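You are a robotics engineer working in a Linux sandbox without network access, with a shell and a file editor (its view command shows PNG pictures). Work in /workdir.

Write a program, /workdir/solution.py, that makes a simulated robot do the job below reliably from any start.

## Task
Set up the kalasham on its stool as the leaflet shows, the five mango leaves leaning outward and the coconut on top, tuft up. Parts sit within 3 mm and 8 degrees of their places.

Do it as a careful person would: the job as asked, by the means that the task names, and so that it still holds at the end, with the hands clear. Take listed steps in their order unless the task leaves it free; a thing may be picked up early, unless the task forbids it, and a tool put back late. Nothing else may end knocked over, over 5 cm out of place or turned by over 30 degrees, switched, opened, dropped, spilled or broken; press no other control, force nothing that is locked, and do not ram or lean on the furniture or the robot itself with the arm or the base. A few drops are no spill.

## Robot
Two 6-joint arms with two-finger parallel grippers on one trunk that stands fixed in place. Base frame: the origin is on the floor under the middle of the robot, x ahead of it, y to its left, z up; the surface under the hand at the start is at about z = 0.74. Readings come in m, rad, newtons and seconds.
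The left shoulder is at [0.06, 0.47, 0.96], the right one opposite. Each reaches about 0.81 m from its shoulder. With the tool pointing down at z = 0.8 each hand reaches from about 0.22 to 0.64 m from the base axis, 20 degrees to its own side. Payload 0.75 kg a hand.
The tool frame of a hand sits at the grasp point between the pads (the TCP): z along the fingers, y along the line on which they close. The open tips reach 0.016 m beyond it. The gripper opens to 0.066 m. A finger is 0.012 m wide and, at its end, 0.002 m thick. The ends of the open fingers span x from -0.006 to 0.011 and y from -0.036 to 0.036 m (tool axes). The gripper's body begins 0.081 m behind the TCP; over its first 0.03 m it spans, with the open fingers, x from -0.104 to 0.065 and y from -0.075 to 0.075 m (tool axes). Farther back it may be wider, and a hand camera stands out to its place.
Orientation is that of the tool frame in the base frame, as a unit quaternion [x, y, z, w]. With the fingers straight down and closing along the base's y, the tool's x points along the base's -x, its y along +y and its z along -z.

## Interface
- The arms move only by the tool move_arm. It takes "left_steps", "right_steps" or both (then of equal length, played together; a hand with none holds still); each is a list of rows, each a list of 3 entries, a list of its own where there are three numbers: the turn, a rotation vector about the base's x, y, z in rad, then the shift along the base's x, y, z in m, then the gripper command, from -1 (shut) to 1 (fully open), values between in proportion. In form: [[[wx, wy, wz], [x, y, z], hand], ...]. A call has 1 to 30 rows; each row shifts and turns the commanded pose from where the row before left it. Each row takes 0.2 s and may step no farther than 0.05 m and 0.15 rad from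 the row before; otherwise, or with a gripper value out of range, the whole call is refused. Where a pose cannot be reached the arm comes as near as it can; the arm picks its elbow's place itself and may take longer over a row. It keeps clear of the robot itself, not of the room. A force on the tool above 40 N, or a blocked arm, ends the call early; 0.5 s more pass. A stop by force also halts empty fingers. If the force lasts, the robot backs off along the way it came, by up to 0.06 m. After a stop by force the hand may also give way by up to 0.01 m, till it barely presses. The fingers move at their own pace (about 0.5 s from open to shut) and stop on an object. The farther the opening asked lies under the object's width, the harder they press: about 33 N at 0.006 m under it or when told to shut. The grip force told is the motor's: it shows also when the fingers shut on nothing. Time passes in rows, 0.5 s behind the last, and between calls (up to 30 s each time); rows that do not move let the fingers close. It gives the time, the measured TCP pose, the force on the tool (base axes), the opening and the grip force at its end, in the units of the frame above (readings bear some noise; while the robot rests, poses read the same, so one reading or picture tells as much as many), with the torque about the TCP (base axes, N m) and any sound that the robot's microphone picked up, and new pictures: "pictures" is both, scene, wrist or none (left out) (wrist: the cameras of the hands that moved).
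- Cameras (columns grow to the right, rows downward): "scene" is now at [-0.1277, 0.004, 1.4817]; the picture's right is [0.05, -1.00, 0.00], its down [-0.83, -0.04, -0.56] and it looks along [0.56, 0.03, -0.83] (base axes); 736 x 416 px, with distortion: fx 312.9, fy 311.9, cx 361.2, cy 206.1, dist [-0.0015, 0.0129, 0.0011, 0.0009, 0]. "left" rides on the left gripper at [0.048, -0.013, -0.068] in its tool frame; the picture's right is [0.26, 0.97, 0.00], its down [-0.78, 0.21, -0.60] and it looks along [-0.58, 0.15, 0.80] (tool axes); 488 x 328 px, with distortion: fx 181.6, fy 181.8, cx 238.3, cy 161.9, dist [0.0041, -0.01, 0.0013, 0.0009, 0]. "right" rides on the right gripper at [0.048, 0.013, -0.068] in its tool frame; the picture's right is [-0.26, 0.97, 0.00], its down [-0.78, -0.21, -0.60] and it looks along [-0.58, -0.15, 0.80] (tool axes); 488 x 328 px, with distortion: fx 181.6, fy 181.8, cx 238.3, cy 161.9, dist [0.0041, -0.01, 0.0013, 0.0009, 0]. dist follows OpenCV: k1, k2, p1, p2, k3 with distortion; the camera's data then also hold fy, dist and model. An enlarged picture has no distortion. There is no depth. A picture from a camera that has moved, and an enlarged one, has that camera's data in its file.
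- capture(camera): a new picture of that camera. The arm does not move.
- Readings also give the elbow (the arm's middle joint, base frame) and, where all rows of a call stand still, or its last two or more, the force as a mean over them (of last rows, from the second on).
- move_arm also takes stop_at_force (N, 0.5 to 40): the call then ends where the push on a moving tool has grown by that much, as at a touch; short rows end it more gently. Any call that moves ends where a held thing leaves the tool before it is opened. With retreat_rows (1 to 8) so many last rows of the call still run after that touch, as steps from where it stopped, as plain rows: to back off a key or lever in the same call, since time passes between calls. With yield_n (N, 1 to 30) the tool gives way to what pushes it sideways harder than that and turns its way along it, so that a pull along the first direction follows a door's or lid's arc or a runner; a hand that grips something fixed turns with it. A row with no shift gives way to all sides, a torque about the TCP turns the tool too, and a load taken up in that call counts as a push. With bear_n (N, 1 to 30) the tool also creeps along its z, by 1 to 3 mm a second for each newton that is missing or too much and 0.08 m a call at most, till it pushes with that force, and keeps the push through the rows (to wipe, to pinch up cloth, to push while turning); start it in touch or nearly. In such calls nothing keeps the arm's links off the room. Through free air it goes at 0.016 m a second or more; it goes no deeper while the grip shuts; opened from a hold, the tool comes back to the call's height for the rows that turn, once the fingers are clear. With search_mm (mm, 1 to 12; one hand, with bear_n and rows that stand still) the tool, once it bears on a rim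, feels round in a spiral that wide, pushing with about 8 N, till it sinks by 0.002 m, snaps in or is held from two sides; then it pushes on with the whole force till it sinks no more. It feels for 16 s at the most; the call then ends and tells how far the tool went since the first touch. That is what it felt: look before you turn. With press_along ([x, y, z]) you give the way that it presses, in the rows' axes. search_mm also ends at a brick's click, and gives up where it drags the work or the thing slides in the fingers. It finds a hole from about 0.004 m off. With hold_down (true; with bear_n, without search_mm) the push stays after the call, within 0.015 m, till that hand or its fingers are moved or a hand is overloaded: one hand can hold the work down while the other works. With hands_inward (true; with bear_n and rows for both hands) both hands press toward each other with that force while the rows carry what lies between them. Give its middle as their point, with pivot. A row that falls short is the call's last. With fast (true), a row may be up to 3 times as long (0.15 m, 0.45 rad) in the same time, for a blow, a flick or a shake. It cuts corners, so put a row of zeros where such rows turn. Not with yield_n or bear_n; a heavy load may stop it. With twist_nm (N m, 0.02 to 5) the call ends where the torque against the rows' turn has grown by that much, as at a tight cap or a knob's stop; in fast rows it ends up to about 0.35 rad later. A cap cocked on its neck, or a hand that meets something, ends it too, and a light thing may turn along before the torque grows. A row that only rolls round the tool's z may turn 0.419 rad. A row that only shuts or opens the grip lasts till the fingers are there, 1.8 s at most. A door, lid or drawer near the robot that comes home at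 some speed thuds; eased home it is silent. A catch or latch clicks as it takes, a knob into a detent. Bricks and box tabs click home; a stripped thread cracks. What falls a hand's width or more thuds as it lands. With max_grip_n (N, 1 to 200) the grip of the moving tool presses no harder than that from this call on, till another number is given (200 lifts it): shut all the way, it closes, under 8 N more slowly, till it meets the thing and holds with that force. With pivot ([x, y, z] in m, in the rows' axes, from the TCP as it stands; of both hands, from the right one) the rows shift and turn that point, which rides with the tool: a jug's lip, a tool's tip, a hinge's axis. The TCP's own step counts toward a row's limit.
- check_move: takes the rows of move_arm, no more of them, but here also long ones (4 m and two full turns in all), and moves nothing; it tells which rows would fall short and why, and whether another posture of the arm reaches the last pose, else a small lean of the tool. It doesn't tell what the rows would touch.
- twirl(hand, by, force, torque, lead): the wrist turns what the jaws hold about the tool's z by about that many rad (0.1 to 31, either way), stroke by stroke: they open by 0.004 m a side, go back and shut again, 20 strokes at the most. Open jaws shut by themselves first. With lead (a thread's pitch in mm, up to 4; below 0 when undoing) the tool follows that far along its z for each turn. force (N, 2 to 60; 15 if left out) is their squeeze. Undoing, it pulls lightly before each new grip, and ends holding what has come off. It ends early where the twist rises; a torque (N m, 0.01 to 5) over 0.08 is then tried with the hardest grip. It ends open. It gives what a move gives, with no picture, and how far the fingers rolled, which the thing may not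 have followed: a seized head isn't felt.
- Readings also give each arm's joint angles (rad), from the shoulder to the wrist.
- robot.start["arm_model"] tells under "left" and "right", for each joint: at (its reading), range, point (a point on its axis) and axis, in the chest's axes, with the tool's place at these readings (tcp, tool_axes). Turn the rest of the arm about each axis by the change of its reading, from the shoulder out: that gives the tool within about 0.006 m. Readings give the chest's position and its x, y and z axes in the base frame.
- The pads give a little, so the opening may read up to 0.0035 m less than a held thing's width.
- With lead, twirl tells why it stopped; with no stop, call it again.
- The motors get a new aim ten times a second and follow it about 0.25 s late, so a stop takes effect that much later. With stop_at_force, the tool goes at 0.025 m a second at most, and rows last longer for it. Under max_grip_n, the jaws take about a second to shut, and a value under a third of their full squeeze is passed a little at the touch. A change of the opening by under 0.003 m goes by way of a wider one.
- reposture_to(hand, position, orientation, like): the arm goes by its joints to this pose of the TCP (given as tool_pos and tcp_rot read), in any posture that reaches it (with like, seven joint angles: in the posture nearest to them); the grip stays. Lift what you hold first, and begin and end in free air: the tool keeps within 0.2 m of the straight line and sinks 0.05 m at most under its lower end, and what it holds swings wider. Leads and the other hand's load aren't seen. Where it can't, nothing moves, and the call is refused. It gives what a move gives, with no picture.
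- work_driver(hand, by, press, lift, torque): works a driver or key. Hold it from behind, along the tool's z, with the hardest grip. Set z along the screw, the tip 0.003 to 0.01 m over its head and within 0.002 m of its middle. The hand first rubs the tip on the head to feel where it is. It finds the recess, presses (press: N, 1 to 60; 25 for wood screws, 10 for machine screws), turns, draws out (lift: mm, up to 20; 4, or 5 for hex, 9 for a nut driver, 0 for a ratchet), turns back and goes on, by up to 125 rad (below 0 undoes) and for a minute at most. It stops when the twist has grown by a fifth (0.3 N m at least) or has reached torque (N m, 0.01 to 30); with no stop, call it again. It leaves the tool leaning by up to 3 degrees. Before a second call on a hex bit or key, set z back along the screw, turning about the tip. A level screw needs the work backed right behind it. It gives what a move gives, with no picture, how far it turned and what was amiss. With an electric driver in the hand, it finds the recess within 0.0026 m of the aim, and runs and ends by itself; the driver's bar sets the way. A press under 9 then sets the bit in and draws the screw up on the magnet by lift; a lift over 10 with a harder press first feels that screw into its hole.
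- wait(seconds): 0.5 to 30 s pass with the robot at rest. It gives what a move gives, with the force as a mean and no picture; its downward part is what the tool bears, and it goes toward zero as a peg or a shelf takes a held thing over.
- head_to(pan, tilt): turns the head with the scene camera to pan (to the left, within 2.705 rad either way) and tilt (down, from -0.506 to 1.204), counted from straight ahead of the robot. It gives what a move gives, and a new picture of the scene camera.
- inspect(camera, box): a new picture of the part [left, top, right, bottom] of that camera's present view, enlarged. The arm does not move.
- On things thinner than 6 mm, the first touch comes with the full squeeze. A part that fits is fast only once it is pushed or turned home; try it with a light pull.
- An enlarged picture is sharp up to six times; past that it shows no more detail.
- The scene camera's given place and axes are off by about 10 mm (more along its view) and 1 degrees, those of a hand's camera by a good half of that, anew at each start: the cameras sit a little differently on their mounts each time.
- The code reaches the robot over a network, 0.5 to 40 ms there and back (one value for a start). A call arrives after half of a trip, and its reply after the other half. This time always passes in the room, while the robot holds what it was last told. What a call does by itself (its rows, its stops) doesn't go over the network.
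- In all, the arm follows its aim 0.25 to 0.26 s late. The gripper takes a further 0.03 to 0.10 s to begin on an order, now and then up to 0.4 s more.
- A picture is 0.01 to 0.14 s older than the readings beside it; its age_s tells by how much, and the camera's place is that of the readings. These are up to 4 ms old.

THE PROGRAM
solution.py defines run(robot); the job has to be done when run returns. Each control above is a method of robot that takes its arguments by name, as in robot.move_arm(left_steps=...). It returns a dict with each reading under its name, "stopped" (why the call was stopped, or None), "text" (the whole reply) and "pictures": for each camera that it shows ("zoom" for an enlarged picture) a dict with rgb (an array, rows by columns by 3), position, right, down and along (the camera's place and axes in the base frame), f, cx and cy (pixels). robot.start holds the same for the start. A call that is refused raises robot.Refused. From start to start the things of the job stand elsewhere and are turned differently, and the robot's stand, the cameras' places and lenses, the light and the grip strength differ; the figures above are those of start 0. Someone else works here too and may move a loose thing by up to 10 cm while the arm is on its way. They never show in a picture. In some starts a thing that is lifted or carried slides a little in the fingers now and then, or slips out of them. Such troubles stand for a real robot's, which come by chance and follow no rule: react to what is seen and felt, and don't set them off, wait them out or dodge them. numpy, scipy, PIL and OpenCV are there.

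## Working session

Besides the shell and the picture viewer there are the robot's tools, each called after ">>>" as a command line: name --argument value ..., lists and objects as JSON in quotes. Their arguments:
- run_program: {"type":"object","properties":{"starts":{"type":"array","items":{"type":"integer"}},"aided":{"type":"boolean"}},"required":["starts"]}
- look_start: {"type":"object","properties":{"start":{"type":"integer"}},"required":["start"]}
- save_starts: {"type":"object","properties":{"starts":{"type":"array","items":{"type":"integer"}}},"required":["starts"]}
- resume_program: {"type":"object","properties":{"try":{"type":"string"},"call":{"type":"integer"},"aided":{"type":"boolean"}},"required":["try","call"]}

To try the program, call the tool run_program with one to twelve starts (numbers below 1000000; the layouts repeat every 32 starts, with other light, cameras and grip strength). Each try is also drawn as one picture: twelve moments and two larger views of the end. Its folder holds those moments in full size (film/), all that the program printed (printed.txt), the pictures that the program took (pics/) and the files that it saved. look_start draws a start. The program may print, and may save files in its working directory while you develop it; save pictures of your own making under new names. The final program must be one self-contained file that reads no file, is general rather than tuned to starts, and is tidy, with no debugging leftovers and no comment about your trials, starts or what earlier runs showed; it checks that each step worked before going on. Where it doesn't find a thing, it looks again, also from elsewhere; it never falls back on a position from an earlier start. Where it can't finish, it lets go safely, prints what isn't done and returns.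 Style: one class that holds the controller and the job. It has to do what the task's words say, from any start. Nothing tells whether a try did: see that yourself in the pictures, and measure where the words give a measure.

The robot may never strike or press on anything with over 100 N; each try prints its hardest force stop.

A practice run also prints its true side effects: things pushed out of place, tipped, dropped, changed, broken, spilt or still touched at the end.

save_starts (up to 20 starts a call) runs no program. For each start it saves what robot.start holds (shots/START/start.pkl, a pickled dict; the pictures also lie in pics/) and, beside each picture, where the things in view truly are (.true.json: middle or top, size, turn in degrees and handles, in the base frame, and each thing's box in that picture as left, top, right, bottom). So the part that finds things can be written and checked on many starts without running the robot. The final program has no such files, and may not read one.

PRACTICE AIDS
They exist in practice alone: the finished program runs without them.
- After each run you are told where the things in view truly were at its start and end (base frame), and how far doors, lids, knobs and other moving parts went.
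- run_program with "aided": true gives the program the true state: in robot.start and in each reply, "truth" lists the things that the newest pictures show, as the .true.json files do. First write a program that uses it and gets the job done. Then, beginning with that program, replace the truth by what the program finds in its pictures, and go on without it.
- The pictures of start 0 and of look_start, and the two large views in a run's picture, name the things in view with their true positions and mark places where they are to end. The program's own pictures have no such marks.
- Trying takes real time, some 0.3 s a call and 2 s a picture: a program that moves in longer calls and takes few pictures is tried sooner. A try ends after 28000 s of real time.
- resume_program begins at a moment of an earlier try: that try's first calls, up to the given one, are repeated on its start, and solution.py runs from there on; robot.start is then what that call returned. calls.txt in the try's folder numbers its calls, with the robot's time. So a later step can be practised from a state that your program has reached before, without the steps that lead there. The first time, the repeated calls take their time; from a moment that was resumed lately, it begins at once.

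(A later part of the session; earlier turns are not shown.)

```bash
cd /workdir && cat src/d_vision.py; cat dev/snap.py dev/ed.py; cat dev/t9.py dev/t1.py
```

```text
# ---------------------------------------------------------------- pictures
# A view is a dict: "rgb", "T" (the camera's frame: right, down, along), "f", "c" and "blind" (solids
# with their frames that may hide things).

def camera_frame(picture):
    u, _, v = np.linalg.svd(np.column_stack([picture['right'], picture['down'], picture['along']]))
    return frame(u @ v, picture['position'])


def lens_view(picture, T):
    return dict(rgb=picture['rgb'], T=T, f=picture['f'], c=np.array([picture['cx'], picture['cy']]))


def mosaic(views):
    """One view from several that were taken from the same place, their exposures matched where they overlap."""
    f, c = views[0]['f'], np.max([view['c'] for view in views], 0)
    size = tuple(np.max([c - view['c'] + view['rgb'].shape[1::-1] for view in views], 0).astype(int))
    whole, filled = np.zeros((size[1], size[0], 3), np.float32), np.zeros(size[::-1], bool)
    for view in views:
        k = f / view['f']
        place = np.column_stack([k * np.eye(2), c - k * view['c']])
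        tile = cv2.warpAffine(view['rgb'], place, size, flags=cv2.INTER_CUBIC, borderMode=cv2.BORDER_REPLICATE)
        covers = cv2.warpAffine(np.ones(view['rgb'].shape[:2], np.float32), place, size) > 0.99
        both = covers & filled
        gain = whole[both].sum(0) / (tile[both].sum(0) + 1) if both.sum() > 500 else 1.0
        whole[covers & ~filled] = tile[covers & ~filled] * gain
        filled |= covers
    whole *= 150 / np.percentile(whole[::4, ::4, 1], 80)
    return dict(views[0], rgb=np.clip(whole, 0, 255).astype(np.uint8), c=c)


def project(view, P):
    Q = into(view['T'], P)
    return Q[..., :2] / np.maximum(Q[..., 2:], 1e-4) * view['f'] + view['c']


def rays(view, uv):
    d = (np.asarray(uv, float) - view['c']) / view['f']
    return unit(np.concatenate([d, np.ones_like(d[..., :1])], -1) @ view['T'][:3, :3].T)


def on_plane(view, uv, z):
    d, eye = rays(view, uv), view['T'][:3, 3]
    return eye + d * (z - eye[2]) / np.minimum(d[..., 2:], -1e-3)


def in_picture(view, uv, margin=2):
    height, width = view['rgb'].shape[:2]
    return (uv >= margin).all(-1) & (uv[..., 0] < width - 1 - margin) & (uv[..., 1] < height - 1 - margin)


def sample(image, uv):
    flat = uv.reshape(-1, uv.shape[-2], 2).astype(np.float32)
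    out = cv2.remap(image, flat, None, cv2.INTER_LINEAR, borderMode=cv2.BORDER_REPLICATE)
    return out.reshape(uv.shape[:-1] + image.shape[2:])


def tones(view):
    """Greenness, yellowness and brightness, as logarithms, so that shade changes mainly the last."""
    if 'tones' not in view:
        r, g, b = cv2.split(np.log(cv2.GaussianBlur(view['rgb'].astype(np.float32), (0, 0), 0.7) + 12))
        view['tones'] = cv2.merge([1.3 * (g - r), 0.7 * ((g + r) / 2 - b), 0.75 * (0.3 * r + 0.6 * g + 0.1 * b)])
    return view['tones']


def hidden(shape, T, P, eye, margin, pitch):
    """Which of the points the solid hides from the eye."""
    Q, e = into(T, P), into(T, eye)
    d, far = unit(e - Q), length(e - Q)
    nearest = ((shape['middle'] - Q) * d).sum(1)
    chord = (shape['reach'] + abs(margin)) ** 2 - length(Q + d * nearest[:, None] - shape['middle']) ** 2
    chord = np.sqrt(np.maximum(chord, 0))
    t, end = np.maximum(nearest - chord, 1.2 * MM), np.minimum(nearest + chord, far - 5 * MM)
    out, live = np.zeros(len(P), bool), np.flatnonzero(t < end)
    while len(live):
        room = shape['distance'](Q[live] + d[live] * t[live, None]) - margin
        out[live[room < 0]] = True
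        t[live] += np.maximum(room * 0.9, pitch)
        live = live[(room >= 0) & (t[live] < end[live])]
    return out


def before(view, shape, T, things):
    """Those of the things that could hide some of a solid, even if it were a little elsewhere."""
    eye, middle = view['T'][:3, 3], carry(T, shape['middle'])
    line = np.linspace(eye, middle, 40)
    width = np.linspace(0, shape['reach'] + 15 * MM, 40) + length(middle - eye) / 80 + 5 * MM
    return [(other, at) for other, at in things if (other['distance'](into(at, line)) < width).any()]


def outline(view, shape, T, others=()):
    """The edge samples of a solid that show in a view: points, pixels, normals in the picture, kinds."""
    eye = view['T'][:3, 3]
    P, D, kind = shape['edges'](into(T, eye))
    P, D = carry(T, P), D @ T[:3, :3].T
    uv = project(view, P)
    keep = in_picture(view, uv) & (length(np.cross(D, unit(P - eye))) > 0.2) & (into(view['T'], P)[:, 2] > 0.02)
    keep[keep] = ~hidden(shape, T, P[keep], eye, -0.3 * MM, 0.9 * MM)
    for other, at in list(view['blind']) + list(others):
        keep[keep] = ~hidden(other, at, P[keep], eye, other.get('halo', -0.3 * MM), 1.2 * MM)
    along = unit(project(view, P + D * 1e-4) - uv)
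    return P[keep], uv[keep], np.column_stack([-along[:, 1], along[:, 0]])[keep], kind[keep]


def edge_strength(view, uv, normal, kind, span):
    """For each sample, how much like its edge the picture is at each pixel along its normal (0 to 1)."""
    steps = np.arange(-span - 2, span + 3)
    across = np.column_stack([normal[:, 1], -normal[:, 0]])
    line = uv[:, None] + steps[:, None] * normal[:, None]
    profile = sum(sample(tones(view), line + k * across[:, None]) for k in (-1.3, 0, 1.3)) / 3
    slope = (profile[:, 3:-1] - profile[:, 1:-3]) / 2
    strength = length(slope)
    green = kind == GREEN
    strength[green] = np.maximum(-slope[green][..., 0], 0) * 0.8 + 0.2 * strength[green]
    light = profile[kind == VEIN][..., 2]
    strength[kind == VEIN] = np.maximum(light[:, 2:-2] - np.maximum(light[:, 4:], light[:, :-4]), 0)
    return strength / (strength + 0.035)


def nearest_edges(strength, width):
    """Offset and strength of the edge that each sample most likely belongs to."""
    span = strength.shape[1] // 2
    left, mid, right = strength[:, :-2], strength[:, 1:-1], strength[:, 2:]
    offset = np.arange(1 - span, span) + 0.5 * (left - right) / np.minimum(left - 2 * mid + right, -1e-6)
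    worth = np.where((mid >= left) & (mid > right) & (mid > 0.27), mid * np.exp(-0.5 * (offset / width) ** 2), 0)
    rows, best = np.arange(len(mid)), worth.argmax(1)
    found = worth[rows, best] > 0
    return np.where(found, offset[rows, best], 0), np.where(found, mid[rows, best], 0)


def doubt(shift, turn):
    """The spread of a pose: standard deviations of its shift (m) and its turn (rad), per axis or for all."""
    return np.diag(np.r_[np.broadcast_to(shift, 3), np.broadcast_to(turn, 3)].astype(float))


def swinging(tool, middle, shift, turn):
    """The spread of a part that may slide between the pads and swing about the line on which they close."""
    R, arm = tool[:3, :3], middle - carry(tool, FINGERTIP)
    turns = R * [turn / 2, turn, turn / 2]
    return np.block([[R * [shift, shift / 2, shift], np.cross(turns.T, arm).T], [np.zeros((3, 3)), turns]])


# How far the head's camera and a hand's may be from where they are thought to be.
VIEW_DOUBT = (doubt(0.5 * MM, 0.1 * DEG), doubt(1.5 * MM, 0.3 * DEG))
SURE = 0.45


def normal_motion(view, P, normal, about):
    """Pixels along each normal per unit of shift, and of turn about a point, of the sampled points."""
    Q = into(view['T'], P)
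    g = np.column_stack([normal, -(normal * Q[:, :2]).sum(1) / Q[:, 2]]) * (view['f'] / Q[:, 2:])
    g = g @ view['T'][:3, :3].T
    return np.hstack([g, np.cross(P - about, g)])


def blur(gains):
    """About how many mm of doubt are left, given the information (per mm²) on the places of some parts."""
    return np.sqrt(np.trace(np.linalg.inv(gains + 0.1 * np.eye(3)), axis1=1, axis2=2).sum())


def fit(parts, views, search=True, seed=0):
    """Lays solids (shape, frame, doubt) over the edges in the views; a view's "doubt" lets its camera move.

    Gives for each part a dict: "T", "cov" (of its middle's shift and its turn), "match" (the share of its
    visible edge samples that lie on an edge), "count" and "per_view"; and the views as they were moved.
    """
    rng = np.random.default_rng(seed)
    views = [dict(view, tones=tones(view), blind=[thing for thing in view['blind'] if any(
        before(view, *part[:2], [thing]) for part in parts)]) for view in views]
    spreads = [part[2] for part in parts] + [view.get('doubt', doubt(0, 0)) for view in views]
    pivots = [carry(T, shape['middle']) for shape, T, _ in parts]
    pivots += [pivots[0]] * len(views)
    starts = [part[1] for part in parts] + [view['T'] for view in views]
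    size = 6 * len(spreads)
    u = np.zeros(size)

    def linearise(scale, least):
        moves = [S @ x for S, x in zip(spreads, u.reshape(-1, 6))]
        now = [shifted(turned(T, m[3:], c), m[:3]) for T, m, c in zip(starts, moves, pivots)]
        moved = [dict(view, T=T) for view, T in zip(views, now[len(parts):])]
        found = []
        for k, view in enumerate(moved, len(parts)):
            for i, (shape, _, _) in enumerate(parts):
                others = [(part[0], now[j]) for j, part in enumerate(parts) if j != i]
                P, uv, normal, kind = outline(view, shape, now[i], others)
                coarse = np.maximum(shape.get('rough', 0) * view['f'] / into(view['T'], P)[:, 2:], 1)
                J = np.zeros((len(P), size))
                for b, sign in ((i, 1), (k, -1)):
                    J[:, 6 * b:6 * b + 6] = sign * normal_motion(view, P, normal, pivots[b] + moves[b][:3]) @ spreads[b]
                found.append((i, k - len(parts), view, uv, normal * coarse, kind, J / coarse))
        J = np.vstack([item[6] for item in found])
        if len(J) < 12:
            return now, moved, J, None, None
        span = int(np.clip(3 * scale * np.percentile(length(J), 80), least, 70))
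        table = np.vstack([edge_strength(*item[2:6], span) for item in found if len(item[3])])
        return now, moved, J, table, np.vstack([np.tile(item[:2], (len(item[3]), 1)) for item in found])

    for scale in (1.0, 0.45, 0.15) if search else ():
        _, _, J, table, _ = linearise(scale, 5)
        if table is None:
            break
        span = table.shape[1] // 2
        table = np.maximum(table - gaussian_filter1d(table, 5, axis=1), 0) + 0.25 * table
        mean, root, rows = np.zeros(size), np.eye(size) * scale, np.arange(len(J)) * table.shape[1]
        for _ in range(7):
            tries = mean + rng.standard_normal((500, size)) @ root.T
            tries[0] = mean
            blur = np.clip(np.median(length(J @ root)) / 4, 0.5, 5)
            soft = gaussian_filter1d(maximum_filter1d(table, int(blur) * 2 + 1, axis=1), blur, axis=1).ravel()
            at = np.clip(np.rint((tries @ J.T).astype(np.float32)) + span, 0, 2 * span).astype(int)
            worth = soft[at + rows].mean(1) - 0.002 * ((u + tries) ** 2).sum(1)
            best = tries[np.argsort(-worth)[:40]]
            new = np.average(best, 0, weights=np.linspace(1, 0.1, 40) ** 2)
            spread = (best - new).T @ (best - new) / 40
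            root = np.linalg.cholesky(0.8 * spread + 0.2 * root @ root.T + 1e-8 * np.eye(size))
            mean = new
        u = u + mean
    normal_matrix = np.eye(size)
    for width in (3.0, 2.0, 1.3, 1.0):
        _, _, J, table, _ = linearise(0, int(2.5 * width) + 2)
        if table is None:
            break
        offset, strength = nearest_edges(table, width)
        step = np.zeros(size)
        for _ in range(4):
            w = strength / (1 + ((offset - J @ step) / (0.6 * width)) ** 2) ** 2 * 0.5
            normal_matrix = (J.T * w) @ J + np.eye(size)
            step = np.linalg.solve(normal_matrix, (J.T * w) @ offset - u)
        u = u + step
    now, moved, J, table, owner = linearise(0, 4)
    cov = np.linalg.inv(normal_matrix)
    if table is None:
        good, owner = np.zeros(0), np.zeros((0, 2))
    else:
        offset, strength = nearest_edges(table, 1.0)
        good = (strength > 0) * np.exp(-0.5 * (offset / 0.9) ** 2)
    results = []
    for i in range(len(parts)):
        mine, b = owner[:, 0] == i, slice(6 * i, 6 * i + 6)
        shares = [good[mine & (owner[:, 1] == k)] for k in range(len(views))]
        results.append(dict(T=now[i], cov=spreads[i] @ cov[b, b] @ spreads[i].T, count=int(mine.sum()),
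                            match=good[mine].sum() / max(mine.sum(), 1), strain=length(u[b]),
                            per_view=[(x.sum() / max(len(x), 1), len(x)) for x in shares]))
    return results, moved


"restores the program's state at a snapshot of a run"
import tools
from tools import *
exec(compile(open('/workdir/dev/rec.py').read(),'rec.py','exec'),tools.__dict__)
from tools import Dev, drawn, TRUE
from functools import cache
SHAPES=make_shapes(); GRASPS={k:make_grasps(k,SHAPES[k]) for k in SEATS}
log_of=cache(load_log)
class Again:
    "gives the logged replies again"
    def __init__(s,folder,n,truth): s.L=log_of(folder); s.n=n; s.truth=truth; s.start=s.L[0][2]
    def __getattr__(s,name):
        def call(**kw):
            s.n+=1; assert s.L[s.n][0]==name,(s.n,name); r=with_rgb(s.L[s.n][2]); s.truth=r.get('truth') or s.truth; return r
        return call
class Off(Dev):
    def say(s,*a): s.lines.append(' '.join(map(str,a))); s.loud and print(s.lines[-1])
    def snap(s,*a): pass
    def picture(s,tag,names,views):
        items=[(s.shape(n),s.where(n)) for n in names if n in s.at or s.holder(n)]
        if items and s.draw: s.shots.append(np.hstack([drawn(v,items) for v in views]))
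    def unpacked(s,d):
        v=dict(d,blind=[(s.shapes[x] if isinstance(x,str) else getattr(tools,x[0])(*x[1:]),T) for x,T in d['blind']])
        if 'rgb' not in v: v['rgb']=cv2.imread(s.robot.L[d['call']][2]['pictures']['zoom']['file'])[...,::-1].copy()
        return v
def restore(file,loud=True,draw=True):
    folder=os.path.dirname(os.path.dirname(file)); state,args,*truth=pickle.load(open(file,'rb')); k=Off.__new__(Off); k.tried=[]; k.clearings=0; k.blanks=[]; k.misses=[]; k.idle_force=dict(left=0,right=0); k.astray={}; k.relays={}; k.crowds={}; k.placings=dict.fromkeys(PARTS,0); k.__dict__.update(state)
    k.shapes,k.grasps,k.loud,k.draw,k.lines,k.shots=SHAPES,GRASPS,loud,draw,[],[]; k.robot=Again(folder,int(os.path.basename(file)[:4]),truth[0] if truth else [])
    return k,args
def snaps(run,pat='*'): return sorted(glob.glob(f'/workdir/runs/{run}/snap/{pat}.pkl'))
def sheet(ims,cols=2,path='/tmp/v.png',scale=1):
    h=max(i.shape[0] for i in ims); w=max(i.shape[1] for i in ims); ims=[np.pad(i,((0,h-i.shape[0]),(0,w-i.shape[1]),(0,0))) for i in ims]; ims+=[0*ims[0]]*(-len(ims)%cols)
    cv2.imwrite(path,cv2.resize(np.vstack([np.hstack(ims[i:i+cols]) for i in range(0,len(ims),cols)]),None,fx=scale,fy=scale,interpolation=cv2.INTER_AREA))
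def sub(path,a,b):
    path='/workdir/src/'+path if '/' not in path else path
    s=open(path).read(); assert a in s,(path,a[:60]); open(path,'w').write(s.replace(a,b,1))
def between(path,a,b,new):
    path='/workdir/src/'+path if '/' not in path else path
    s=open(path).read(); i=s.index(a); j=s.index(b,i) if b else len(s); open(path,'w').write(s[:i]+new+s[j:])
class Hang(Dev):
    hung=False
    def place(k,hand,seat,posts):
        if k.held[hand][0]!='marigold' or k.hung: return super().place(hand,seat,posts)
        k.hung=True; k.line_up(hand,seat,0*UP,posts); k.line_up(hand,k.seat_for('marigold'),0*UP,posts); G=k.held[hand][1]; seat=k.seat_for('marigold')
        mine=-unit((carry(k.tool(hand),FINGERTIP)-seat[:3,3])*[1,1,0])
        for a in (0,30,-30,60,-60,90,-90):
            way=spin(2,a*DEG)@mine; T=shifted(turned(seat,np.cross(UP,way)*20*DEG,seat[:3,3]+.044*way),way*.0025+.002*UP); tools=np.array([raised(T,.015),T])@inverse(G)
            if slack(postures(k.arm[hand],tools)).min()>0: k.glide(hand,*tools,still=2); k.let_go(hand,.024); k.say('HUNG?',a); return
        return super().place(hand,seat,posts)
def run(robot):
    k=Hang(Recorder(robot)); t0=time.process_time(); k.patience=12
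    k.work(); k.finish(); k.say('cpu',time.process_time()-t0); print(len(k.done),'done')
def run(robot):
    k=Dev(Recorder(robot)); t0=time.process_time(); k.patience=12
    k.work(); k.finish(); k.say('cpu',time.process_time()-t0); print(len(k.done),'done')
```

```bash
cd /workdir && cat dev/rec.py; cat src/s_nudge.py src/o_calib.py; ls runs/033_start266/snap | tail -30
```

```text
# ======== development harness
import pickle, time, sys, os, traceback, copy
np.set_printoptions(precision=3, suppress=True, linewidth=170)
TRUE=dict(ring='pot ring',pot='kalasham pot',marigold='marigold',collar='collar',coconut='coconut',leaf='mango',stool='stool')
STATE=('arm','head','mount','nominal','at','held','opening','wanted','drag','aim','white','done','reply','lens','random')
class Recorder:
    def __init__(s,robot):
        s.robot=robot; s.start=robot.start; s.Refused=robot.Refused; s.n=0; s.file=open('log.pkl','wb'); s.truth={}; s.keep(robot.start); s.put('start',{},robot.start)
    def keep(s,r):
        if r.get('truth'): s.truth=r['truth']
    def put(s,name,kw,r):
        r=dict(r); r['pictures']={c:{k:v for k,v in p.items() if k!='rgb'} for c,p in r.get('pictures',{}).items()}
        pickle.dump((name,kw,r),s.file); s.file.flush()
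    def __getattr__(s,name):
        def call(**kw):
            r=getattr(s.robot,name)(**kw); s.n+=1; s.put(name,kw,r); s.keep(r)
            odd=[l for l in r.get('text','').split('\n') if 'reach' in l or 'sound' in l or 'hear' in l or 'microphone' in l]
            if r.get('stopped') or odd:
                with open('log.txt','a') as f: print('!! call',s.n,r.get('stopped'),odd,file=f)
            return r
        return call
def true(robot,name): return [t for t in robot.start['truth'] if name in t['name']]
def slim(view): return {k:v for k,v in view.items() if k not in('tones','blind','hsv')}
def drawn(view,items,size=330):
    im=np.ascontiguousarray(view['rgb'][...,::-1]); al=[outline(view,sh,T,[it for j,it in enumerate(items) if j!=k]) for k,(sh,T) in enumerate(items)]
    a=np.vstack([project(view,carry(T,sh['sparse'])) for sh,T in items]); a=np.clip(a,0,im.shape[1::-1]); c=(a.min(0)+a.max(0))/2; h=max((a.max(0)-a.min(0)).max()/2*1.25,20); k=size/2/h
    im=cv2.warpAffine(im,np.column_stack([k*np.eye(2),size/2-k*c]),(size,size),flags=cv2.INTER_CUBIC)
    for P,uv,n,kind in al:
        for p in uv: cv2.circle(im,tuple(int(x*16) for x in (p-c)*k+size/2),12,(255,255,0),-1,cv2.LINE_AA,4)
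    return im
_mf,_ml=make_fingers,make_limb
def make_fingers(o): return dict(_mf(o),tag=('make_fingers',o))
def make_limb(a,b): return dict(_ml(a,b),tag=('make_limb',a,b))
RATED=[]; _rated=rated
def rated(kind,shape,result,views):
    r=_rated(kind,shape,result,views); RATED.append((r,views)); return r
class Dev(Kalasham):
    def say(s,*a):
        with open('log.txt','a') as f: print('%4d %4.0fs'%(s.robot.n,s.reply['clock']),*a,file=f)
    def look(s,*a,**k):
        v=super().look(*a,**k); v['call']=s.robot.n; return v
    def packed(s,v):
        names={id(x):n for n,x in s.shapes.items()}
        d={k:v[k] for k in('T','f','c','camera','q','white','doubt','call') if k in v}
        d['blind']=[(names.get(id(x)) or x.get('tag',('make_housing',)),T) for x,T in v['blind']]
        if v['rgb'].shape[1]>800: d['rgb']=v['rgb']
        return d
    def state(s):
        d={k:getattr(s,k) for k in vars(s) if k not in('robot','shapes','grasps','crowds')}; d['reply']={k:v for k,v in s.reply.items() if k!='pictures'}
        d['lens']={c:dict(p,rgb=np.zeros(p['rgb'].shape[:2]+(0,),np.uint8)) for c,p in s.lens.items()}; return d
    def snap(s,tag,*args):
        os.makedirs('snap',exist_ok=True); pickle.dump((s.state(),args,s.robot.truth),open('snap/%04d_%s.pkl'%(s.robot.n,tag),'wb'))
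    def versus(s,name):
        t=[x for x in s.robot.truth if TRUE.get(kind_of(name),'?') in x['name']]
        if not t or not(name in s.at or s.holder(name)): return ''
        c=s.middle(name)+getattr(s,'gauge',0); x=min(t,key=lambda x:length(c-x['centre'])); T=s.where(name)
        return 'err%s tilt %.0f/%d'%(((c-x['centre'])*1000).round().astype(int),angle(T[:3,2],UP)/DEG,x['tilt'])
    def picture(s,tag,names,views):
        items=[(s.shape(n),s.where(n)) for n in names if n in s.at or s.holder(n)]
        if items: os.makedirs('fits',exist_ok=True); cv2.imwrite('fits/%04d_%s.jpg'%(s.robot.n,tag),np.hstack([drawn(v,items) for v in views]),[1,88])
    def best_rated(s,step=1):
        r=RATED[:]; RATED.clear(); i=max(range(0,len(r),step),key=lambda i:r[i][0]['worth']); return r[i:i+step],len(r)//step
    def measure(s,spreads,views,*a,**k):
        RATED.clear(); old={n:s.where(n) for n in spreads}; s.snap('measure',spreads,[s.packed(v) for v in views]); w=super().measure(spreads,views,*a,**k); R,tries=s.best_rated(len(spreads))
        for n,(r,v) in zip(spreads,R): s.say('  fit',n,'%.2f'%r['worth'],' '.join('%.2f/%d'%x for x in r['per_view']),'moved %.1fmm %.1f°'%(length(carry(old[n],s.shape(n)['middle'])-carry(r['T'],s.shape(n)['middle']))*1000,angle(old[n][:3,2],r['T'][:3,2])/DEG),s.versus(n))
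        s.picture(list(spreads)[0],spreads,R[0][1]); return w
    def measure_load(s,hand,*a):
        RATED.clear(); name,G=s.held[hand]; s.snap('load',hand); ok=super().measure_load(hand,*a); ((r,v),),tries=s.best_rated(); D=inverse(s.tool(hand))@r['T']
        s.say('  load',name,'%.2f'%r['worth'],' '.join('%.2f/%d'%x for x in r['per_view']),'tries',tries,'shift',((carry(D@inverse(G),FINGERTIP)-FINGERTIP)*1000).round(1),'turn',(rotvec((D@inverse(G))[:3,:3])/DEG).round(),'w %.1f'%(s.width(hand)*1000),s.versus(name))
        s.picture('load',[name],v); return ok
    def see(s,views,kind,near=None,least=0.4):
        RATED.clear(); s.snap('see',[s.packed(v) for v in views],kind,near); f=super().see(views,kind,near,least)
        w=lambda n:max([r['worth'] for r,_ in RATED if length(carry(r['T'],s.shape(n)['middle'])-s.middle(n))<1e-5],default=0)
        s.say('  see',kind,views[0]['camera'],[n+' %.2f '%w(n)+s.versus(n) for n in f]); s.picture('see'+kind,f,views); return f
    def misfit(s,name):
        m=super().misfit(name); T,S=s.where(name),s.seat_for(name); s.say('  misfit',name,((T-S)[:3,3]*1000).round(1),'%.1f°'%(m[2]/DEG)); return m
    def settle(s,hand,goal,onward,point=FINGERTIP,*a,**k):
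        n=s.robot.n; super().settle(hand,goal,onward,point,*a,**k); s.say('  settle x%d'%(s.robot.n-n),(s.miss(hand,goal,point)*1000).round(1))
    def grip(s,hand,opening,**k):
        goal=linkage(s.arm[hand],s.wanted[hand])[0]; a=s.miss(hand,goal,FINGERTIP); super().grip(hand,opening,**k)
        s.say('  grip',hand,'miss',(a*1000).round(1),'->',(s.miss(hand,goal,FINGERTIP)*1000).round(1),'w %.1f'%(s.width(hand)*1000),'F',s.reply[hand+'_finger_force'],'lean %.0f'%(angle(goal[:3,2],-UP)/DEG))
    def approach(s,hand,name,g): s.say('approach',hand,name,'w%.0f'%(g['width']*1000),'tip',(carry(g['at'],FINGERTIP)*1000).round(),'cost %.1f'%g['cost']); super().approach(hand,name,g)
    def place(s,hand,*a): s.say('place',hand,s.held[hand][0]); return super().place(hand,*a)
    def route(s,hand,goal,sway):
        r=super().route(hand,goal,sway)
        if r is None: s.say('  no route',hand,'%.0f'%(sway/DEG))
        return r
    def lookouts(s,*a,**k):
        p=super().lookouts(*a,**k); s.say('  posts',len(p)-1); return p
    def centre_marigold(s): s.say('CENTRE marigold'); return super().centre_marigold()
    def push_leaf(s,name,hand,st): s.say('PUSH',hand,name,s.middle(name).round(3),(st[-1]-st[0])[:2,3].round(3),'lean %.0f'%(angle(st[0][:3,2],-UP)/DEG),'z %.3f'%carry(st[0],FINGERTIP)[2]); return super().push_leaf(name,hand,st)
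    def soon_barred(s,name):
        b=super().soon_barred(name)
        if b: s.say('BARRED',name,s.middle(name).round(3))
        return b
    def put_down(s,hand): s.say('put down',hand); return super().put_down(hand)
    def pass_over(s,hand): s.say('pass',hand); return super().pass_over(hand)
    def seated(s,name,*a):
        ok=super().seated(name,*a); s.say('SEATED' if ok else 'NOT SEATED',name,(s.astray[name][:2]*1000).round(1) if name in s.astray else ''); return ok
    def calibrate(s):
        ok=super().calibrate(); t=[x for x in s.robot.start.get('truth',[]) if 'stool' in x['name']]
        if t: s.gauge=np.r_[(t[0]['centre']-s.at['stool'][:3,3])[:2],0]
        s.say('calibrated',ok,getattr(s,'gauge',None)); return ok
    def report(s,t):
        s.say('SETBACK' if 'Setback' in t else 'END',t)
        if sys.exc_info()[0] not in(None,Setback): s.say('!! CRASH',traceback.format_exc())
    def play(s,hand,way,still=0,**o):
        super().play(hand,way,still,**o)
        if sys._getframe(1).f_code.co_name=='draw_out': s.say('  draw',(s.tool(hand)[:3,3]*1000).round(1),s.reply[hand+'_contact_force'],s.reply[hand+'_finger_force'],'w %.1f'%(s.width(hand)*1000))
    def review(s): s.snap('review'); s.say('review'); super().review(); s.say('reviewed',s.done)
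    def advance(s,name): s.snap('advance',name); return super().advance(name)
    # ------------------------------------------------------------ moving what can't be grasped as it lies

    def best_swivel(self):
        """The turn about its belly, clear of other things, after which the lying coconut is grasped best."""
        T, things = self.at['coconut'], self.solids('coconut', 'table', 'board')
        options = [(self.best_grasp('coconut', T, loyalty=0)[0] - 1, 0)]
        for way in (1, -1):
            for turn in way * np.arange(15, 271, 15) * DEG:
                goal = turned(T, turn * UP, carry(T, BELLY))
                if room(carry(goal, self.shapes['coconut']['sparse']), things).min() < -3 * MM:
                    break
                options.append((self.best_grasp('coconut', goal, loyalty=0)[0] + abs(turn) / 2, turn))
        cost, turn = min(options)
        return turn if cost < np.inf else 0

    def swivel_coconut(self, turn):
        """Turns the lying coconut as far as one stroke goes, with both fingertips pressed on top of its belly."""
        belly = carry(self.at['coconut'], BELLY)
        hand = HANDS[int(belly[1] < 0)]
        ways = bearing(belly - self.arm[hand]['shoulder']) + np.sign(turn) * np.arange(-60, 61, 5) * DEG
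        strokes = []
        for lean in np.arange(20, 61, 2.5) * DEG:
            R = axes(heading(ways) * np.sin(lean) - UP * np.cos(lean), heading(ways + np.pi / 2))
            tools = frame(R, belly + 25 * MM * UP - R @ FINGER[2])
            q = postures(self.arm[hand], raised(tools, -10 * MM))
            runs, count = label((slack(q) > 0.03) & (self.clearance(hand, q, self.solids('coconut'), WIDEST) > 0))
            strokes += [tools[runs == run + 1] for run in range(count)]
        tools = max(strokes, key=len, default=[])
        if len(tools) < 3:
            raise Setback('the coconut is out of reach')
        spare = max(len(tools) - 2 - int(abs(turn) / (5 * DEG)), 0)
        tools = tools[spare // 2:len(tools) - spare // 2]
        self.rest(OTHER[hand])
        self.opening[hand] = WIDEST
        self.go(hand, self.reach(hand, raised(tools[0], 30 * MM)), still=2)
        self.settle(hand, raised(tools[0], 12 * MM), tools[0], limit=1.5 * MM)
        self.glide(hand, raised(tools[0], -15 * MM), still=1)
        self.glide(hand, *raised(tools, -15 * MM), pace=0.4)
        self.glide(hand, raised(tools[-1], 30 * MM), pace=0.25)

    def slides(self, name):
        """The shifts by which a lying leaf can slide toward or within the board's outline."""
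        T, board = self.at[name], self.at['board']
        now = np.abs(into(board, self.middle(name))[:2])
        things = self.solids(name, 'table', 'board') if (now < [0.17, 0.4]).all() else self.solids(name, 'table')
        for way in heading(np.arange(12) * 30 * DEG + self.random.uniform(0, 1)):
            shifts = np.outer(np.arange(11) * 10 * MM, way)
            free = room(carry(T, self.shape(name)['sparse']) + shifts[:, None], things).min(1)
            inside = np.abs(into(board, self.middle(name) + shifts)[:, :2]) < np.maximum([0.13, 0.36], now + 10 * MM)
            count = np.cumprod((free > min(free[0] - MM, 3 * MM)) & inside.all(1)).sum()
            yield from shifts[count - 1:1:-3] if count else ()

    def best_push(self, name):
        """The cost of grasping a leaf once it has been pushed as well as can be, the hand for that, and its stroke."""
        T, shape, things, options = self.at[name], self.shape(name), self.solids(name), []
        skin = carry(T, shape['skin'])
        centre = np.r_[skin[:, :2].mean(0), skin[:, 2].min()]
        R = axes(self.random.normal(0, 0.8, (3000, 3)) * [1, 1, 0] - UP, self.random.standard_normal((3000, 3)))
        high, aside = self.random.uniform(2, 12, len(R)) * MM, self.random.normal(0, 8, len(R)) * MM
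        awkward = angle(R[:, :, 2], -UP) + high / (5 * MM) + np.abs(aside) / (8 * MM)
        for shift in self.slides(name):
            way, across = unit(shift), unit(np.cross(UP, shift))
            met = (np.abs((skin - centre) @ across - aside[:, None]) < 5 * MM) & (skin[:, 2] - centre[2] > high[:, None] + 2 * MM)
            behind = np.where(met, (skin - centre) @ way, 1).min(1)
            tips = centre + np.outer(behind, way) + np.outer(aside, across) + np.outer(high, UP)
            strokes = shifted(frame(R, tips - R @ FINGERTIP)[:, None], np.linspace(-18 * MM * way, shift, 5))
            for hand in HANDS:
                first, ends = strokes[:, 0], [strokes[:, 2], strokes[:, 4], raised(strokes[:, 4], 35 * MM)]
                cost = self.ease(hand, [first, raised(first, 15 * MM), raised(first, 35 * MM)], things + [(shape, T)], 0)
                cost += self.ease(hand, ends, things, 0) + np.where(met.any(1), awkward, np.inf)
                if cost.min() < np.inf:
                    goal = lowered(shape, shifted(T, shift + 10 * MM * UP), -UP, self.ground())
                    options.append((cost.min() / 2 + min(self.foreseen(name, goal), 20), hand, strokes[cost.argmin()]))
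        return min(options, key=lambda option: option[0], default=(np.inf, None, None))

    def push_leaf(self, name, hand, stroke):
        """Pushes a leaf along by its edge with the shut fingers."""
        self.rest(OTHER[hand])
        self.grip(hand, 0)
        self.go(hand, self.reach(hand, raised(stroke[0], 35 * MM)), still=2)
        self.settle(hand, raised(stroke[0], 12 * MM), stroke[0], limit=1.5 * MM)
        self.glide(hand, *stroke, pace=0.25)
        self.glide(hand, stroke[-1] + (stroke[-2] - stroke[-1]) / 4, raised(stroke[-1], 35 * MM), pace=0.25)
        self.at[name] = shifted(self.at[name], (stroke[-1] - stroke[1])[:3, 3])
    # ------------------------------------------------------------ calibration

    def telling_postures(self, hand, count):
        """Postures whose views of the stool tell most about an arm's errors."""
        stool = self.at['stool']
        q = self.viewpoints(hand, stool[:3, 3], 0.19, 0.3, 35 * DEG, 3000)
        q = q[(np.abs(q[:, 3]) < 2.2) & (np.abs(q[:, 5]) < 2.6)][:250]
        q = q[self.clearance(hand, q, self.obstacles(hand) + [(make_block((400, 600, 75)), frame(p=(0.55, 0, 0.8)))]) > 0.012]

        def sights(errors):
            arm = make_arm(hand, self.mount[hand], errors * ERROR_SPREAD)
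            P = into(linkage(arm, q)[0] @ arm['mount'], stool_dots(stool)[::4])
            return (P[..., :2] / P[..., 2:]).reshape(len(q), -1)

        size = len(ERROR_SPREAD)
        J = np.stack([sights(0.01 * step) - sights(0 * step) for step in np.eye(size)], -1) / (0.01 * 0.002)
        gains, known, chosen = np.swapaxes(J, 1, 2) @ J, np.eye(size), []
        for _ in range(count):
            worth = np.linalg.slogdet(known + gains)[1]
            worth[chosen] = -np.inf
            chosen.append(worth.argmax())
            known = known + gains[chosen[-1]]
        return list(q[chosen])

    def calibrate(self):
        """Learns from the stool's dots how the arms and cameras differ from what their readings say."""
        head = camera_frame(self.lens['scene'])
        sightings = []

        def sight(camera, leeway):
            stool = self.at['stool']
            view = self.look(camera, carry(stool, box_skin(0, np.array([55 * MM + leeway] * 2 + [MM]), 1)))
            found = match_dots(view, stool, 2 * leeway)
            if found is not None:
                sightings.append((view, *found))
                self.arm, self.head, self.at['stool'], misfit = calibrated(sightings, self.mount, head, stool)
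            return found is not None

        if not sight('scene', 10 * MM):
            return False
        for hand in HANDS:
            seen = 0
            for _ in range(3):
                todo = self.telling_postures(hand, 8 - seen)
                while todo:
                    q = todo.pop(int(np.argmin(travel(np.array(todo), self.posture(hand)))))
                    with suppress(Setback):
                        self.go(hand, q, still=3)
                        seen += sight(hand, (30 if seen < 3 else 12) * MM)
                if seen >= 7:
                    break
            self.rest(hand)
            if seen < 5:
                return False
        return True

1561_see.pkl
1565_see.pkl
1569_see.pkl
1573_see.pkl
1577_see.pkl
1581_see.pkl
1585_see.pkl
1589_see.pkl
1593_see.pkl
1597_see.pkl
1601_review.pkl
1601_see.pkl
1603_measure.pkl
1609_advance.pkl
1609_measure.pkl
1618_see.pkl
1621_see.pkl
1625_see.pkl
1630_see.pkl
1635_see.pkl
1639_see.pkl
1643_see.pkl
1647_see.pkl
1652_see.pkl
1657_see.pkl
1661_see.pkl
1665_see.pkl
1669_see.pkl
1673_see.pkl
1677_see.pkl
```

```bash
cd /workdir && cp -r src /tmp/src_033 && grep -n "def best_turn" -A14 src/f_find.py && grep -n "def rated" -A32 src/f_find.py && cat src/a_math.py | grep -n "^def " 
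```

```text
231:def best_turn(shape, T, turns, views):
232-    """The best fit among turns of a solid about its axis."""
233-    spread = doubt(0.7 * MM, DEG) + np.outer(*[np.r_[0, 0, 0, T[:3, 2]]] * 2) * 3 * DEG
234-    return max((fit([(shape, T @ frame(spin(2, a * DEG)), spread)], views, False)[0][0] for a in turns),
235-               key=lambda result: result['match'])
236-
237-
238-def distinct(shape, candidates, count):
239-    """The best guesses that differ from each other."""
240-    picked = []
241-    for score, T in sorted(candidates, key=lambda item: -item[0]):
242-        if score < 0.2 or len(picked) == count or (picked and score < 0.65 * picked[0][0]):
243-            break
244-        apart = [gap(T @ frame(p=shape['middle']), other @ frame(p=shape['middle'])) for _, other in picked]
245-        if all(far > 15 * MM or turn > 20 * DEG for far, turn in apart):
222:def rated(kind, shape, result, views):
223-    """A fit with its "worth": how well the edges and the colour in the views agree with it."""
224-    T = result['T']
225-    weights = [count * facing(view, shape, T) for view, (_, count) in zip(views, result['per_view'])]
226-    colours = [fill(view, kind, shape, T) if kind in COLOURS else 1 for view in views]
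227-    colour = np.average(colours + [0.7], weights=weights + [5])
228-    return dict(result, worth=result['match'] * np.sqrt(colour) * min(result['count'] / 40, 1))
229-
230-
231-def best_turn(shape, T, turns, views):
232-    """The best fit among turns of a solid about its axis."""
233-    spread = doubt(0.7 * MM, DEG) + np.outer(*[np.r_[0, 0, 0, T[:3, 2]]] * 2) * 3 * DEG
234-    return max((fit([(shape, T @ frame(spin(2, a * DEG)), spread)], views, False)[0][0] for a in turns),
235-               key=lambda result: result['match'])
236-
237-
238-def distinct(shape, candidates, count):
239-    """The best guesses that differ from each other."""
240-    picked = []
241-    for score, T in sorted(candidates, key=lambda item: -item[0]):
242-        if score < 0.2 or len(picked) == count or (picked and score < 0.65 * picked[0][0]):
243-            break
244-        apart = [gap(T @ frame(p=shape['middle']), other @ frame(p=shape['middle'])) for _, other in picked]
245-        if all(far > 15 * MM or turn > 20 * DEG for far, turn in apart):
246-            picked.append((score, T))
247-    return [T for _, T in picked]
248-
249-
250-def likeliest(views, kind, shape, frames, surfaces, set_down=True):
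251-    """The best fit from some guesses, or None. Guesses made in the first view alone are set down on the surfaces."""
252-    results = []
253-    for T in frames:
254-        # A leaf stands upright only in a slot of the rack.
21:def unit(v):
26:def length(v):
30:def limited(v, most):
34:def rot(v):
38:def spin(axis, a):
48:def rotvec(R):
52:def angle(a, b):
56:def wrap(a, period=2 * np.pi):
60:def heading(a):
64:def bearing(v):
68:def swing(a, b):
73:def axes(z, y):
80:def frame(R=np.eye(3), p=(0, 0, 0)):
86:def inverse(T):
91:def carry(T, P):
98:def into(T, P):
102:def shifted(T, d):
106:def turned(T, w, about):
111:def combinations(*choices):
116:def gap(A, B):
```

```bash
cd /workdir && ls runs | tail -22; for r in runs/03[1-3]*; do echo $r $(ls $r/snap | grep review | tr '\n' ' '); done; df -h /workdir | tail -1
```

```text
028_start153
028_start158
029_start139
029_start148
029_start153
029_start158
030_start129
030_start131
030_start138
030_start151
030_start154
030_start155
031_start163
031_start170
031_start183
031_start187
032_start183
032_start251
033_start262
033_start266
033_start279
033_start283
runs/031_start163 0219_review.pkl 0247_review.pkl
runs/031_start170 0234_review.pkl 0262_review.pkl 0286_review.pkl
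runs/031_start183 0222_review.pkl 0302_review.pkl 0372_review.pkl 0445_review.pkl 0516_review.pkl 0586_review.pkl
runs/031_start187 0276_review.pkl 0305_review.pkl
runs/032_start183
runs/032_start251
runs/033_start262 0235_review.pkl 0264_review.pkl 0275_review.pkl 0286_review.pkl 0298_review.pkl 0309_review.pkl 0321_review.pkl 0333_review.pkl 0345_review.pkl 0356_review.pkl 0368_review.pkl 0380_review.pkl
runs/033_start266 0491_review.pkl 0547_review.pkl 0674_review.pkl 0728_review.pkl 0746_review.pkl 0816_review.pkl 0834_review.pkl 0915_review.pkl 0963_review.pkl 1350_review.pkl 1371_review.pkl 1523_review.pkl 1601_review.pkl
runs/033_start279 0182_review.pkl 0208_review.pkl 0244_review.pkl 0252_review.pkl 0260_review.pkl 0268_review.pkl 0276_review.pkl 0284_review.pkl 0293_review.pkl 0301_review.pkl 0309_review.pkl
runs/033_start283 0221_review.pkl 0248_review.pkl 0598_review.pkl 0678_review.pkl 0782_review.pkl
/dev/vda        252G  4.0G   78G   5% /
```

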